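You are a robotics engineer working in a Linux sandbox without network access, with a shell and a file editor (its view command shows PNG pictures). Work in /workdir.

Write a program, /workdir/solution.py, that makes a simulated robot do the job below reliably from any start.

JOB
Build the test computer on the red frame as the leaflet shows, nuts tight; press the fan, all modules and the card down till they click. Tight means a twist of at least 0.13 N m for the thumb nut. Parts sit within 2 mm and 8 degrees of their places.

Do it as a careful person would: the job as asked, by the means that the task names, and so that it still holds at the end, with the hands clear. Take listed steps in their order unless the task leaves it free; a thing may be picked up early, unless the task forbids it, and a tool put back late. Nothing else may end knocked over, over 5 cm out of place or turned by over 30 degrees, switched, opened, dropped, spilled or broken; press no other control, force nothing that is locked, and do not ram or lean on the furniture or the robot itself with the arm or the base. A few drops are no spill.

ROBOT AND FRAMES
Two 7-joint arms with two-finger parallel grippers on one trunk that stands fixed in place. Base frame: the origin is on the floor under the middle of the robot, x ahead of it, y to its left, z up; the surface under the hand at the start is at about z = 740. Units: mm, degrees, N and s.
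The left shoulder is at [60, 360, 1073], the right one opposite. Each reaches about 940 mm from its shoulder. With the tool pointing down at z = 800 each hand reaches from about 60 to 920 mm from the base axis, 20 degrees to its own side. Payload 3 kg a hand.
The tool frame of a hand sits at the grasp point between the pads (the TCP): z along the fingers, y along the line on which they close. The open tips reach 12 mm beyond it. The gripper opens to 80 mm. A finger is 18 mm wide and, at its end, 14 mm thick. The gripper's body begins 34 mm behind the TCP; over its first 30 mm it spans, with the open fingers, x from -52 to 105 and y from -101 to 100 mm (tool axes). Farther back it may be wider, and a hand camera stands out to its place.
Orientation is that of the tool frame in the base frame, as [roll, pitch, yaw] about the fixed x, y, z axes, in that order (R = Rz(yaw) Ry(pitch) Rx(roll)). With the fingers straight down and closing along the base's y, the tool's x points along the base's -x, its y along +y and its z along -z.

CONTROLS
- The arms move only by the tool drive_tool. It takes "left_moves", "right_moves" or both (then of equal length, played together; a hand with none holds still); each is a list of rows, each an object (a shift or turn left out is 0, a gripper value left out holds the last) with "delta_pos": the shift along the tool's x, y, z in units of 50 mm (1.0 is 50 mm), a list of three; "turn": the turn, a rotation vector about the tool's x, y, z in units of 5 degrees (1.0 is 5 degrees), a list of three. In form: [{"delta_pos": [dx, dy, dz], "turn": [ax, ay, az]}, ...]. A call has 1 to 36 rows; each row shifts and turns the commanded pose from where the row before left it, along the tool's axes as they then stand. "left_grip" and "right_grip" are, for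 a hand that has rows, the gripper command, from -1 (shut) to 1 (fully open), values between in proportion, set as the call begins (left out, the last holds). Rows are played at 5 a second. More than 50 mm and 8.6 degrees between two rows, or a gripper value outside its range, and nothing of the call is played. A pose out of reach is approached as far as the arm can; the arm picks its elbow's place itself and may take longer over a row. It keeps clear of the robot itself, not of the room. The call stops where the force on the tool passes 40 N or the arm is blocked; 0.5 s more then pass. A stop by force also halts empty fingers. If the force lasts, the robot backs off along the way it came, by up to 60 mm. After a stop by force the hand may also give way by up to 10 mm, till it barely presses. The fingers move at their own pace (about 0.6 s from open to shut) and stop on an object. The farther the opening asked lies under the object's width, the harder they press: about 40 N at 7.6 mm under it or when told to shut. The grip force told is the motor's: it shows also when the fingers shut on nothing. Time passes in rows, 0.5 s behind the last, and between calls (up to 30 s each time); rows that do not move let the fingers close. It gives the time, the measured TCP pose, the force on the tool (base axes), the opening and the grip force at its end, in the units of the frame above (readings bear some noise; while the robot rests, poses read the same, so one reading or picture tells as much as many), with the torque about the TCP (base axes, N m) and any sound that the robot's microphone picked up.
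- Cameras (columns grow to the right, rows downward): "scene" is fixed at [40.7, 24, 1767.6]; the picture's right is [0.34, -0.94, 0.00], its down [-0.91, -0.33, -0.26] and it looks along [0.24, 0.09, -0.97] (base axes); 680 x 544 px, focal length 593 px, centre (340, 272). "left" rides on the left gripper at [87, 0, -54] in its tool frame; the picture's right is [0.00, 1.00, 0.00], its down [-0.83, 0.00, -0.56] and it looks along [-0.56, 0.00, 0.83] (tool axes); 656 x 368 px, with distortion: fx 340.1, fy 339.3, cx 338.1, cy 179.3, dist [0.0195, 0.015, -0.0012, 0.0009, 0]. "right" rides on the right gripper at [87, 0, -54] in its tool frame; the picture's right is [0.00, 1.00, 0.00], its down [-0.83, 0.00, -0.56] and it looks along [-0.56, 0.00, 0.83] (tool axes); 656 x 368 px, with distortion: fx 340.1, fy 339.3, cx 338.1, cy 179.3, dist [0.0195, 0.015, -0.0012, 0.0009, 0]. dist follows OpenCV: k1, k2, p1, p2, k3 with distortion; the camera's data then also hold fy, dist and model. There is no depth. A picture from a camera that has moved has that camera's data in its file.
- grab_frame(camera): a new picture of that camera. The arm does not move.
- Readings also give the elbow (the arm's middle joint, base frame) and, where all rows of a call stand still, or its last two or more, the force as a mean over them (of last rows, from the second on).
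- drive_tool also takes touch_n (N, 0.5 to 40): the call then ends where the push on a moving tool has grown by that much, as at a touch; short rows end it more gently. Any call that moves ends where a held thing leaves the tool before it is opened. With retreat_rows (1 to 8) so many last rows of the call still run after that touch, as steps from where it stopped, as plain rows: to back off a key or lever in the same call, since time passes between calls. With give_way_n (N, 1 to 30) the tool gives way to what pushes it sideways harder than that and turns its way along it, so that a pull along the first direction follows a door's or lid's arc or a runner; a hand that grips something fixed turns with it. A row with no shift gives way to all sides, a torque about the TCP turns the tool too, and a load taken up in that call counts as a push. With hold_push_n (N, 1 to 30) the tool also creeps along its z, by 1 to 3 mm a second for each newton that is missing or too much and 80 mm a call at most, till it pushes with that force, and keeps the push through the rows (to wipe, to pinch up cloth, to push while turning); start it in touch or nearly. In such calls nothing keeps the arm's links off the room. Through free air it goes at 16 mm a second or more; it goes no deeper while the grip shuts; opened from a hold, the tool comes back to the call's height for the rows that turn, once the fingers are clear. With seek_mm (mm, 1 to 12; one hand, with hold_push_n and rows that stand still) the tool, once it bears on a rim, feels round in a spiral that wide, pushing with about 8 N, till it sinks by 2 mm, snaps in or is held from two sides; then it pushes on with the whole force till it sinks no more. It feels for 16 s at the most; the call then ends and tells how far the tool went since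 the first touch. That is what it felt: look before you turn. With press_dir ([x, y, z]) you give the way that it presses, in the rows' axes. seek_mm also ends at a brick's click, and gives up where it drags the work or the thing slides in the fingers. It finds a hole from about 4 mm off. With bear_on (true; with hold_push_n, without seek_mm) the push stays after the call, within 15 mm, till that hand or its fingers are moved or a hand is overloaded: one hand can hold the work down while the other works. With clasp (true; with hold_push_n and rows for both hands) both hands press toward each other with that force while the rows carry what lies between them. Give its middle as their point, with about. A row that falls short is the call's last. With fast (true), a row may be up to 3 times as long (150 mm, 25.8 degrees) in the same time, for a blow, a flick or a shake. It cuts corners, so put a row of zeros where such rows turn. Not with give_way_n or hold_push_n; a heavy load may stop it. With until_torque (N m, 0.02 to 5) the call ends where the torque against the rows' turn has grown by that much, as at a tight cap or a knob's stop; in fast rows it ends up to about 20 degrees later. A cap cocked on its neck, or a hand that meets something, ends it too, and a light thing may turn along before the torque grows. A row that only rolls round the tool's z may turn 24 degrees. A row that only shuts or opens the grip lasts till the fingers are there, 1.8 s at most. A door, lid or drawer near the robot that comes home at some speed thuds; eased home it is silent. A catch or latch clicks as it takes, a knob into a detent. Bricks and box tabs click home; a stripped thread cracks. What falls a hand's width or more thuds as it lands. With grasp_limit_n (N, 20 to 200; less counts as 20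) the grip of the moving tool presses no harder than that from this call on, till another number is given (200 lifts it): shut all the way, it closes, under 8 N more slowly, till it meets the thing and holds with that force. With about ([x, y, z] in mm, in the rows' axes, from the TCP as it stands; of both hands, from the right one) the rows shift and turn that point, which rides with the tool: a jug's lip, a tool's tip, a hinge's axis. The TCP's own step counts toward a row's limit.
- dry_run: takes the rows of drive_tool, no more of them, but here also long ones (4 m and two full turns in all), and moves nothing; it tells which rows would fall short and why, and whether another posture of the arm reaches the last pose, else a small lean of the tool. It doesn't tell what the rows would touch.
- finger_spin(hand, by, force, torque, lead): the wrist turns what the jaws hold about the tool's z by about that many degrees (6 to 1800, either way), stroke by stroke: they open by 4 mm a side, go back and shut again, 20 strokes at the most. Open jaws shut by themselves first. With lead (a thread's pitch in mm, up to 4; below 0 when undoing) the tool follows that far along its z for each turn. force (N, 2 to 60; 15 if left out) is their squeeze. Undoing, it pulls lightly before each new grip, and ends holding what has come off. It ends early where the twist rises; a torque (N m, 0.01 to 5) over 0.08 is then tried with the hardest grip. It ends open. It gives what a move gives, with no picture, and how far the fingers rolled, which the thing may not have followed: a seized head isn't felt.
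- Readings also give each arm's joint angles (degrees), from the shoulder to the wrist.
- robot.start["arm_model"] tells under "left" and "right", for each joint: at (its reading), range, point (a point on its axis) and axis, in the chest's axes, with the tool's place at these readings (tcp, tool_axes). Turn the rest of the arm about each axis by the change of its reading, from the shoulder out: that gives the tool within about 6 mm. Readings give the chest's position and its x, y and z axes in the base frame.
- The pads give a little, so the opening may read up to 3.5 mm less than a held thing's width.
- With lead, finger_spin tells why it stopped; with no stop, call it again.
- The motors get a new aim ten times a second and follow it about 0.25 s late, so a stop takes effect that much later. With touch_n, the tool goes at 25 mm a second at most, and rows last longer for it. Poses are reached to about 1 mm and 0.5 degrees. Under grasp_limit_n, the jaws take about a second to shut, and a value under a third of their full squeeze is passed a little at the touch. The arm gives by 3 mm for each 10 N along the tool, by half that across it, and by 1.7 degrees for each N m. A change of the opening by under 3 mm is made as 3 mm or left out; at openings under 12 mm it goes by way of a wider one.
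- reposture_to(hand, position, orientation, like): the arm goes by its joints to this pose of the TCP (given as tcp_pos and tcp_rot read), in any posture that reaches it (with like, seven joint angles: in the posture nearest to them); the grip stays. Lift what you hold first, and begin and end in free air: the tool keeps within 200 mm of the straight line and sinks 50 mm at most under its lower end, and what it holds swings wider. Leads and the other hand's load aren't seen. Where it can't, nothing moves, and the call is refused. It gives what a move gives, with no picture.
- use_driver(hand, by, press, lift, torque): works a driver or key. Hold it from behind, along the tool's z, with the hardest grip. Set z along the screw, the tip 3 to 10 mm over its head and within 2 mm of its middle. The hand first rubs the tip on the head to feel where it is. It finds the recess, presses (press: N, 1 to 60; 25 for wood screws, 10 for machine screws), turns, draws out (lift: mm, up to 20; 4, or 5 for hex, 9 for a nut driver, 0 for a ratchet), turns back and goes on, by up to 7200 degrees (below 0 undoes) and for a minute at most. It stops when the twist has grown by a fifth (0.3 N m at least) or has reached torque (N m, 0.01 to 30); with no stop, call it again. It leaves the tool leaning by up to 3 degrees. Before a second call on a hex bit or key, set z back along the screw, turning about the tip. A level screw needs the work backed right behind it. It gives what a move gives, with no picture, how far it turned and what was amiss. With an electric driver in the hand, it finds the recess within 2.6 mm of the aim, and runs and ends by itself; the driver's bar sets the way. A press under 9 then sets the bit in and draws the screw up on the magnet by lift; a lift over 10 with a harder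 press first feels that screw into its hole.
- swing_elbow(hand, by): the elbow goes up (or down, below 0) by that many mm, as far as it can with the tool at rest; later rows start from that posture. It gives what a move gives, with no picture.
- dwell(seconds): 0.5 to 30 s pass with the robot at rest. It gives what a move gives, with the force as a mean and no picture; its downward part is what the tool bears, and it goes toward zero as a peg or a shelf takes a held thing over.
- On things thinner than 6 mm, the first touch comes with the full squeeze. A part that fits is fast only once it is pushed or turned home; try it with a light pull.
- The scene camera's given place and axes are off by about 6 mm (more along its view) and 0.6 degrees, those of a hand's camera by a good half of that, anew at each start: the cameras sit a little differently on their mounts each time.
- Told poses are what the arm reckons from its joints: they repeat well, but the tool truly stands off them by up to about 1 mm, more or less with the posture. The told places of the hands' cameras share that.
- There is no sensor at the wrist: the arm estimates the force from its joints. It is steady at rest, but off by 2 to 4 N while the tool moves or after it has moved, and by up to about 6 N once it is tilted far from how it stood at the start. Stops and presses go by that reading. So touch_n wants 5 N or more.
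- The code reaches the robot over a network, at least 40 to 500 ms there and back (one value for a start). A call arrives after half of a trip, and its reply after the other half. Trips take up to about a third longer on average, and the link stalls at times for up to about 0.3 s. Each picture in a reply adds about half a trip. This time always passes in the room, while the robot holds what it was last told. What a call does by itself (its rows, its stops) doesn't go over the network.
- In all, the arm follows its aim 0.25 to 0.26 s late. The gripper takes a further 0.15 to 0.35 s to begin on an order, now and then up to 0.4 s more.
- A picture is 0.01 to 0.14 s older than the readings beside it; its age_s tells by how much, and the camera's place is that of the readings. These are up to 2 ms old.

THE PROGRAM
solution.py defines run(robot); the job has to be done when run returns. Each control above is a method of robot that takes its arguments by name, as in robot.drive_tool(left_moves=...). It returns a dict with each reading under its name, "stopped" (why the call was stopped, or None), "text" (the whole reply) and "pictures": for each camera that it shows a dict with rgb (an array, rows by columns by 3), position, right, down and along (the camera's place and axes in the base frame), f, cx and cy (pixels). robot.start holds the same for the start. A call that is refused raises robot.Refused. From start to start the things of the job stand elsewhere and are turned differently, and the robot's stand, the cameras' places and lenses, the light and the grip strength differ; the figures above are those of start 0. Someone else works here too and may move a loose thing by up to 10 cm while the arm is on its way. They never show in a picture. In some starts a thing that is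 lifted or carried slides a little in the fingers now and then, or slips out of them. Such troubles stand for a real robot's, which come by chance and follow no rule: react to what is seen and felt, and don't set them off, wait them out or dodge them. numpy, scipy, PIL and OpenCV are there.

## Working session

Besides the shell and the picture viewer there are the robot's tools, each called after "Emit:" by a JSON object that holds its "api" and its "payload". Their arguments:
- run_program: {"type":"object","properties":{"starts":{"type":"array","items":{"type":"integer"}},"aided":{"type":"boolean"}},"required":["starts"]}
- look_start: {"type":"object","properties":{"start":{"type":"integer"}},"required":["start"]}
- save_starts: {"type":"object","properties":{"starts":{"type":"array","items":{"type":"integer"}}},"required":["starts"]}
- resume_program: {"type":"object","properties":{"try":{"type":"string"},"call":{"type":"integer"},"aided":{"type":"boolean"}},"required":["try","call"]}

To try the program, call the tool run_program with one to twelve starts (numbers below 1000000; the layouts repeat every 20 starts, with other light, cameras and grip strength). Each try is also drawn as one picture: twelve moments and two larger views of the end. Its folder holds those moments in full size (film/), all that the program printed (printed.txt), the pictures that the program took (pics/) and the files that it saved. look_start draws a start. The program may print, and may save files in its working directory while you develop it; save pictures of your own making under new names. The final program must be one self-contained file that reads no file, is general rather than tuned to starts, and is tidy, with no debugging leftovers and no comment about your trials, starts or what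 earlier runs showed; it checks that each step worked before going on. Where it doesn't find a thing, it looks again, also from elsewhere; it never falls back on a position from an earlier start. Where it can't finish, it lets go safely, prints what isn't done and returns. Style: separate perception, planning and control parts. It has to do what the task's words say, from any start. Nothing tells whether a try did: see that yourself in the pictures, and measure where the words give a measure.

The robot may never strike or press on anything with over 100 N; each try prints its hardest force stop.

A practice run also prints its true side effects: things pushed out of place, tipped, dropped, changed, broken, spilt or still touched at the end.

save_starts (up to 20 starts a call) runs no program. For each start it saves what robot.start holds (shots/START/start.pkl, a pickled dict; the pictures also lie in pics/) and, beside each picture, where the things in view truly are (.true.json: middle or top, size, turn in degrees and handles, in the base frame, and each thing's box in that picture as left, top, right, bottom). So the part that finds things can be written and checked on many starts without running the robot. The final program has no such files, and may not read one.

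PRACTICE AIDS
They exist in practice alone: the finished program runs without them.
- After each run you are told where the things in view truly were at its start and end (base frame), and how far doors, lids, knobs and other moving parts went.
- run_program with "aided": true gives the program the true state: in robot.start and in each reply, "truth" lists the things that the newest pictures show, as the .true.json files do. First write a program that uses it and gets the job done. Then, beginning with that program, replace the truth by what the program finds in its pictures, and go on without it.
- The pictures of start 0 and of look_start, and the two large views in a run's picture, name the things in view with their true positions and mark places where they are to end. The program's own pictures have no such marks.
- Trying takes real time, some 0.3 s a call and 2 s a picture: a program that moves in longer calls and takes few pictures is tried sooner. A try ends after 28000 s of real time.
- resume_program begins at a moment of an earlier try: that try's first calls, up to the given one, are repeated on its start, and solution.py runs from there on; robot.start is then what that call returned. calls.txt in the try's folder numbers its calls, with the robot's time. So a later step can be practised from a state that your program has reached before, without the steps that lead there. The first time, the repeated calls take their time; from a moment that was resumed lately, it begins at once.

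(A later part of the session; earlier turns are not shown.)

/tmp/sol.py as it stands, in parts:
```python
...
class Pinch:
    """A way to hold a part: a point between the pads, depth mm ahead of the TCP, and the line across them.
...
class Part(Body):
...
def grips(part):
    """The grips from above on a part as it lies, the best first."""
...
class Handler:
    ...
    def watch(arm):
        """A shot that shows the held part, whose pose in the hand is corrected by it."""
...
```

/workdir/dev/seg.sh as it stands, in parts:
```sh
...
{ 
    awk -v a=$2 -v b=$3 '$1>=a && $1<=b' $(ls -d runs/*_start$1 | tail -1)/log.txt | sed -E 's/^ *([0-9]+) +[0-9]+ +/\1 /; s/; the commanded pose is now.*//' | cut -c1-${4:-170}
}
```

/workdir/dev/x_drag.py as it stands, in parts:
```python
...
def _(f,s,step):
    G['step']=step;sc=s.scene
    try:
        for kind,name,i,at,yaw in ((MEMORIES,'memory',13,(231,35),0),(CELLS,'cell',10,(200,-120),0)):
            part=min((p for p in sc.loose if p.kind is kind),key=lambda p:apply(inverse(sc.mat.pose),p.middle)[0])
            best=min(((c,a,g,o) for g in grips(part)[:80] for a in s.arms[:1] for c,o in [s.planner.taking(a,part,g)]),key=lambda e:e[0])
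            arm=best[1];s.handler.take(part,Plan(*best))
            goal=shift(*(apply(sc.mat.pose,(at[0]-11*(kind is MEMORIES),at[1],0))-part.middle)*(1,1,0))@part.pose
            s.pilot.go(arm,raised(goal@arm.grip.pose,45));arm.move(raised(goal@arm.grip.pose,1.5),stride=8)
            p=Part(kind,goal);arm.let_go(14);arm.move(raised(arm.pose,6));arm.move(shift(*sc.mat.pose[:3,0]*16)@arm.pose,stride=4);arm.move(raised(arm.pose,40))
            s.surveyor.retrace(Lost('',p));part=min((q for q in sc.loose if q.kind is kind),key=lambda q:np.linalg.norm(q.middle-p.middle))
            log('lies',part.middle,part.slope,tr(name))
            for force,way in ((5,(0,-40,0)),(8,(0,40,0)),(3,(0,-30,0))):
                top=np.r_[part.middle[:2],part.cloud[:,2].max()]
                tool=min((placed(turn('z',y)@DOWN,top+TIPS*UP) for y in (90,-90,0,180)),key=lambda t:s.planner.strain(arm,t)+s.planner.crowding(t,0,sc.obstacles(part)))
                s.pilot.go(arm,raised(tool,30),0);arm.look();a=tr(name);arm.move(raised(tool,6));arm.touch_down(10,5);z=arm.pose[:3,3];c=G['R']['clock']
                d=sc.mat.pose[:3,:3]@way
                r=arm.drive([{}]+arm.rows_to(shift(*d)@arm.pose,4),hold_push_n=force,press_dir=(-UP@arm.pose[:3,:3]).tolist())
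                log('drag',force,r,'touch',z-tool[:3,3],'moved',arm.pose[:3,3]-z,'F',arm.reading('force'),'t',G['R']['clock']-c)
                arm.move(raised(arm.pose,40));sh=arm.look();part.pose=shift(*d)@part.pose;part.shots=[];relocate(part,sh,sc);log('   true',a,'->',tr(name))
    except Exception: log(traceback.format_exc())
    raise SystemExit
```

Emit:
{"api": "run_program", "payload": {"starts": [410,413], "aided": true}}

```text
start 410: the program ran to its end; ended at 30 s after 20 calls; force stops 0; side effects: none; picture: runs/056_start410/film.png
truly, at the start (base frame, mm): nylon spacer middle [360.0, -84.0, 754.0], turned 140.0 degrees; nylon spacer middle [274.0, -83.0, 746.0], turned 43.0 degrees; nylon spacer middle [298.0, -21.0, 754.0], turned -115.0 degrees; nylon spacer middle [270.0, 111.0, 746.0], turned 19.0 degrees; blue main board middle [498.0, 304.0, 770.0], turned 93.0 degrees; processor middle [341.0, 310.0, 757.0], turned -85.0 degrees; alloy heat sink middle [346.0, 222.0, 763.0], turned -93.0 degrees; test drive middle [516.0, -282.0, 783.0], turned -90.0 degrees; clock cell middle [466.0, -325.0, 758.0], turned 0.0 degrees; thumb nut middle [274.0, -135.0, 747.0], turned 92.0 degrees; thumb nut middle [291.0, 257.0, 755.0], turned 77.0 degrees; thumb nut middle [368.0, -215.0, 755.0], turned -74.0 degrees; thumb nut middle [328.0, 93.0, 755.0], turned 59.0 degrees; cooler fan middle [337.0, -365.0, 753.0], turned -15.0 degrees; green memory module middle [511.0, -180.0, 764.0], turned 0.0 degrees; green memory module middle [511.0, -226.0, 764.0], turned 0.0 degrees
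truly, at the end (base frame, mm): nylon spacer middle [360.0, -84.0, 754.0], turned 140.0 degrees; nylon spacer middle [274.0, -83.0, 746.0], turned 43.0 degrees; nylon spacer middle [298.0, -21.0, 754.0], turned -115.0 degrees; nylon spacer middle [270.0, 111.0, 746.0], turned 19.0 degrees; blue main board middle [498.0, 304.0, 770.0], turned 93.0 degrees; processor middle [341.0, 310.0, 757.0], turned -85.0 degrees; alloy heat sink middle [346.0, 222.0, 763.0], turned -93.0 degrees; test drive middle [516.0, -282.0, 783.0], turned -90.0 degrees; clock cell middle [466.0, -325.0, 758.0], turned 0.0 degrees; thumb nut middle [274.0, -135.0, 747.0], turned 92.0 degrees; thumb nut middle [291.0, 257.0, 755.0], turned 77.0 degrees; thumb nut middle [368.0, -215.0, 755.0], turned -74.0 degrees; thumb nut middle [328.0, 93.0, 755.0], turned 59.0 degrees; cooler fan middle [337.0, -365.0, 753.0], turned -15.0 degrees; green memory module middle [511.0, -180.0, 764.0], turned 0.0 degrees; green memory module middle [511.0, -226.0, 764.0], turned 0.0 degrees

start 413: the program ran to its end; ended at 69 s after 30 calls; force stops 0; side effects: none; picture: runs/056_start413/film.png
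truly, at the start (base frame, mm): nylon spacer middle [299.0, -31.0, 754.0], turned -9.0 degrees; nylon spacer middle [544.0, 193.0, 754.0], turned -14.0 degrees; nylon spacer middle [361.0, 21.0, 754.0], turned 123.0 degrees; nylon spacer middle [394.0, 96.0, 754.0], turned -96.0 degrees; blue main board middle [453.0, 340.0, 763.0], turned 84.0 degrees; processor middle [341.0, 260.0, 757.0], turned -85.0 degrees; alloy heat sink middle [306.0, 191.0, 763.0], turned 14.0 degrees; test drive middle [516.0, -332.0, 783.0], turned -90.0 degrees; clock cell middle [466.0, -375.0, 758.0], turned 0.0 degrees; thumb nut middle [291.0, 253.0, 755.0], turned 53.0 degrees; thumb nut middle [293.0, -92.0, 755.0], turned -136.0 degrees; thumb nut middle [421.0, -229.0, 755.0], turned -174.0 degrees; thumb nut middle [339.0, 93.0, 755.0], turned 129.0 degrees; cooler fan middle [404.0, -387.0, 755.0], turned -86.0 degrees; green memory module middle [511.0, -230.0, 764.0], turned 0.0 degrees; green memory module middle [511.0, -276.0, 764.0], turned 0.0 degrees
truly, at the end (base frame, mm): nylon spacer middle [299.0, -31.0, 754.0], turned -9.0 degrees; nylon spacer middle [544.0, 193.0, 754.0], turned -14.0 degrees; nylon spacer middle [361.0, 21.0, 754.0], turned 123.0 degrees; nylon spacer middle [394.0, 96.0, 754.0], turned -96.0 degrees; blue main board middle [453.0, 340.0, 763.0], turned 84.0 degrees; processor middle [341.0, 260.0, 757.0], turned -85.0 degrees; alloy heat sink middle [306.0, 191.0, 763.0], turned 14.0 degrees; test drive middle [516.0, -332.0, 783.0], turned -90.0 degrees; clock cell middle [466.0, -375.0, 758.0], turned 0.0 degrees; thumb nut middle [291.0, 253.0, 755.0], turned 53.0 degrees; thumb nut middle [293.0, -92.0, 755.0], turned -136.0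 degrees; thumb nut middle [421.0, -229.0, 755.0], turned -174.0 degrees; thumb nut middle [339.0, 93.0, 755.0], turned 129.0 degrees; cooler fan middle [404.0, -387.0, 755.0], turned -86.0 degrees; green memory module middle [511.0, -239.0, 764.0], turned 0.0 degrees; green memory module middle [511.0, -276.0, 764.0], turned 0.0 degrees
```

```bash
cd /workdir; for s in 410 413; do tail -n +4 runs/056_start$s/log.txt | sed -E 's/array//g; s/^ *([0-9]+) +[0-9]+ +/\1 /' | cut -c1-250 | grep -v "reloc" | head -40; done
```

```text
20 Traceback (most recent call last):
  File "solution.py", line 3129, in _
    arm=best[1];s.handler.take(part,Plan(*best))
                ~~~~~~~~~~~~~~^^^^^^^^^^^^^^^^^^
  File "solution.py", line 2981, in <lambda>
    w=lambda *a,**k:h(f,*a,**k)
                    ~^^^^^^^^^^
  File "solution.py", line 3019, in _
    t=part.pose@plan.grip.pose;log('take',nm(part),part.middle,'t%d'%part.tilt,plan.arm.side,'cost %.1f lean %d open %d'%(plan.cost,lean_of(t),plan.opening),'rest'*(plan.rest is not None),'handover'*(plan.meeting is not None));return f(s,part,plan)
                                                                                             ~~~~~~~~~~~~~~~~~~~~~~~~~~~^~~~~~~~~~~~~~~~~~~~~~~~~~~~~~~~~~~~
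TypeError: %d format: a real number is required, not NoneType

20 take module [ 511.6 -230.1  764.1] t0 right cost 1.0 lean 0 open 18  
27 closed gap 4.7 [-0.  -0.1  0.1] F [ 0.2 -0.3  0.6]
30 ! drive_tool ['stopped in row 3 (right hand): the held thing left the tool; the commanded pose is now the measured one']
30 Traceback (most recent call last):
  File "solution.py", line 3131, in _
    s.pilot.go(arm,raised(goal@arm.grip.pose,45));arm.move(raised(goal@arm.grip.pose,1.5),stride=8)
                                                  ~~~~~~~~^^^^^^^^^^^^^^^^^^^^^^^^^^^^^^^^^^^^^^^^^
  File "solution.py", line 2144, in move
    if not self.glide(goal, stride, **options):
           ~~~~~~~~~~^^^^^^^^^^^^^^^^^^^^^^^^^
  File "solution.py", line 2137, in glide
    return self.drive(self.rows_to(goal, stride) + [{}], **options)
           ~~~~~~~~~~^^^^^^^^^^^^^^^^^^^^^^^^^^^^^^^^^^^^^^^^^^^^^^
  File "solution.py", line 2981, in <lambda>
    w=lambda *a,**k:h(f,*a,**k)
                    ~^^^^^^^^^^
  File "solution.py", line 3045, in _
    r=f(arm,rows,gap,**k);G['seek']='seek_mm' in k
  File "solution.py", line 2126, in drive
    reply = self.call("drive_tool", **{f"{self.side}_moves": rows[i:i + 36]}, **options)
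  File "solution.py", line 2114, in call
    self.lose()
    ~~~~~~~~~^^
  File "solution.py", line 2119, in lose
    raise Lost("is no longer in the hand", part, self.home[:3, 3])
<run_path>.Lost: the memory module is no longer in the hand
```

```bash
cd /workdir; python3 - <<'E'
s=open('dev/x_drag.py').read()
s=s.replace("for g in grips(part)[:80] for a in s.arms[:1]","for g in grips(part)[:200] for a in s.arms")
s=s.replace("            p=Part(kind,goal);","            s.handler.watch(arm);p=Part(kind,goal);")
s="MEMORIES.pinches[:5]=[Pinch((x, 0, 22), Y, 5.6, 8, 8, abs(x) / 12) for x in (0, 24, -24, 42, -42)]\n"+s
open('dev/x_drag.py','w').write(s)
E
dev/mk DUMP=0 EXTRA=dev/x_drag.py
```

```text
(no output)
```

Emit:
{"api": "run_program", "payload": {"starts": [413], "aided": true}}

```text
start 413: the program ran to its end; ended at 29 s after 20 calls; force stops 0; side effects: none; picture: runs/057_start413/film.png
truly, at the start (base frame, mm): nylon spacer middle [299.0, -31.0, 754.0], turned -9.0 degrees; nylon spacer middle [544.0, 193.0, 754.0], turned -14.0 degrees; nylon spacer middle [361.0, 21.0, 754.0], turned 123.0 degrees; nylon spacer middle [394.0, 96.0, 754.0], turned -96.0 degrees; blue main board middle [453.0, 340.0, 763.0], turned 84.0 degrees; processor middle [341.0, 260.0, 757.0], turned -85.0 degrees; alloy heat sink middle [306.0, 191.0, 763.0], turned 14.0 degrees; test drive middle [516.0, -332.0, 783.0], turned -90.0 degrees; clock cell middle [466.0, -375.0, 758.0], turned 0.0 degrees; thumb nut middle [291.0, 253.0, 755.0], turned 53.0 degrees; thumb nut middle [293.0, -92.0, 755.0], turned -136.0 degrees; thumb nut middle [421.0, -229.0, 755.0], turned -174.0 degrees; thumb nut middle [339.0, 93.0, 755.0], turned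 129.0 degrees; cooler fan middle [404.0, -387.0, 755.0], turned -86.0 degrees; green memory module middle [511.0, -230.0, 764.0], turned 0.0 degrees; green memory module middle [511.0, -276.0, 764.0], turned 0.0 degrees
truly, at the end (base frame, mm): nylon spacer middle [299.0, -31.0, 754.0], turned -9.0 degrees; nylon spacer middle [544.0, 193.0, 754.0], turned -14.0 degrees; nylon spacer middle [361.0, 21.0, 754.0], turned 123.0 degrees; nylon spacer middle [394.0, 96.0, 754.0], turned -96.0 degrees; blue main board middle [453.0, 340.0, 763.0], turned 84.0 degrees; processor middle [341.0, 260.0, 757.0], turned -85.0 degrees; alloy heat sink middle [306.0, 191.0, 763.0], turned 14.0 degrees; test drive middle [516.0, -332.0, 783.0], turned -90.0 degrees; clock cell middle [466.0, -375.0, 758.0], turned 0.0 degrees; thumb nut middle [291.0, 253.0, 755.0], turned 53.0 degrees; thumb nut middle [293.0, -92.0, 755.0], turned -136.0 degrees; thumb nut middle [421.0, -229.0, 755.0], turned -174.0 degrees; thumb nut middle [339.0, 93.0, 755.0], turned 129.0 degrees; cooler fan middle [404.0, -387.0, 755.0], turned -86.0 degrees; green memory module middle [511.0, -230.0, 764.0], turned 0.0 degrees; green memory module middle [511.0, -276.0, 764.0], turned 0.0 degrees
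```

```bash
cd /workdir; for s in 413; do tail -n +4 runs/057_start$s/log.txt | sed -E 's/array//g; s/^ *([0-9]+) +[0-9]+ +/\1 /' | cut -c1-250 | grep -v "reloc" | head -40; done
```

```text
20 Traceback (most recent call last):
  File "solution.py", line 3130, in _
    arm=best[1];s.handler.take(part,Plan(*best))
                ~~~~~~~~~~~~~~^^^^^^^^^^^^^^^^^^
  File "solution.py", line 2981, in <lambda>
    w=lambda *a,**k:h(f,*a,**k)
                    ~^^^^^^^^^^
  File "solution.py", line 3019, in _
    t=part.pose@plan.grip.pose;log('take',nm(part),part.middle,'t%d'%part.tilt,plan.arm.side,'cost %.1f lean %d open %d'%(plan.cost,lean_of(t),plan.opening),'rest'*(plan.rest is not None),'handover'*(plan.meeting is not None));return f(s,part,plan)
                                                                                             ~~~~~~~~~~~~~~~~~~~~~~~~~~~^~~~~~~~~~~~~~~~~~~~~~~~~~~~~~~~~~~~
TypeError: %d format: a real number is required, not NoneType
```

```bash
cd /workdir; ls; ls dev src; wc -l src/*; cat dev/x_drag.py
```

```text
__pycache__
dev
pics
runs
shots
solution.py
src
start0
dev:
ba.py
base.py
base2.py
build.sh
cases.py
dbg.py
dm.py
e.py
fall.py
from
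geo.py
hooks.py
kin.py
lg
mk
mont.py
orth.py
ov
pl
py
seg.sh
sits.py
sub.py
t_a.py
t_card.py
t_drop.py
t_fall.py
t_find.py
t_plan.py
t_show.py
t_slide.py
t_stray.py
t_sv.py
td.py
tools.py
v.py
v2.py
v3.py
x_common.py
x_drag.py
x_drop.py
x_ends.py
x_out.py
x_press.py
x_sweep.py
x_trail.py

src:
00_head.py
10_geometry.py
20_shapes.py
25_parts.py
26_kinds.py
27_hand.py
30_vision.py
35_finding.py
36_strays.py
38_tracking.py
50_kinematics.py
55_planning.py
56_grasping.py
60_arm.py
65_survey.py
70_handling.py
75_fitting.py
80_job.py
    10 src/00_head.py
    98 src/10_geometry.py
   181 src/20_shapes.py
    76 src/25_parts.py
   157 src/26_kinds.py
    32 src/27_hand.py
   260 src/30_vision.py
   315 src/35_finding.py
   137 src/36_strays.py
   170 src/38_tracking.py
    99 src/50_kinematics.py
   134 src/55_planning.py
   327 src/56_grasping.py
   277 src/60_arm.py
   113 src/65_survey.py
   176 src/70_handling.py
   211 src/75_fitting.py
   124 src/80_job.py
  2897 total
MEMORIES.pinches[:5]=[Pinch((x, 0, 22), Y, 5.6, 8, 8, abs(x) / 12) for x in (0, 24, -24, 42, -42)]
def tr(name): return [(np.array(t['centre']),t['tilt'],t['yaw']) for t in G['R'].get('truth') or [] if name in t['name']]
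@around_(Builder,'do')
def _(f,s,step):
    G['step']=step;sc=s.scene
    try:
        for kind,name,i,at,yaw in ((MEMORIES,'memory',13,(231,35),0),(CELLS,'cell',10,(200,-120),0)):
            part=min((p for p in sc.loose if p.kind is kind),key=lambda p:apply(inverse(sc.mat.pose),p.middle)[0])
            best=min(((c,a,g,o) for g in grips(part)[:200] for a in s.arms for c,o in [s.planner.taking(a,part,g)]),key=lambda e:e[0])
            arm=best[1];s.handler.take(part,Plan(*best))
            goal=shift(*(apply(sc.mat.pose,(at[0]-11*(kind is MEMORIES),at[1],0))-part.middle)*(1,1,0))@part.pose
            s.pilot.go(arm,raised(goal@arm.grip.pose,45));arm.move(raised(goal@arm.grip.pose,1.5),stride=8)
            s.handler.watch(arm);p=Part(kind,goal);arm.let_go(14);arm.move(raised(arm.pose,6));arm.move(shift(*sc.mat.pose[:3,0]*16)@arm.pose,stride=4);arm.move(raised(arm.pose,40))
            s.surveyor.retrace(Lost('',p));part=min((q for q in sc.loose if q.kind is kind),key=lambda q:np.linalg.norm(q.middle-p.middle))
            log('lies',part.middle,part.slope,tr(name))
            for force,way in ((5,(0,-40,0)),(8,(0,40,0)),(3,(0,-30,0))):
                top=np.r_[part.middle[:2],part.cloud[:,2].max()]
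                tool=min((placed(turn('z',y)@DOWN,top+TIPS*UP) for y in (90,-90,0,180)),key=lambda t:s.planner.strain(arm,t)+s.planner.crowding(t,0,sc.obstacles(part)))
                s.pilot.go(arm,raised(tool,30),0);arm.look();a=tr(name);arm.move(raised(tool,6));arm.touch_down(10,5);z=arm.pose[:3,3];c=G['R']['clock']
                d=sc.mat.pose[:3,:3]@way
                r=arm.drive([{}]+arm.rows_to(shift(*d)@arm.pose,4),hold_push_n=force,press_dir=(-UP@arm.pose[:3,:3]).tolist())
                log('drag',force,r,'touch',z-tool[:3,3],'moved',arm.pose[:3,3]-z,'F',arm.reading('force'),'t',G['R']['clock']-c)
                arm.move(raised(arm.pose,40));sh=arm.look();part.pose=shift(*d)@part.pose;part.shots=[];relocate(part,sh,sc);log('   true',a,'->',tr(name))
    except Exception: log(traceback.format_exc())
    raise SystemExit
```

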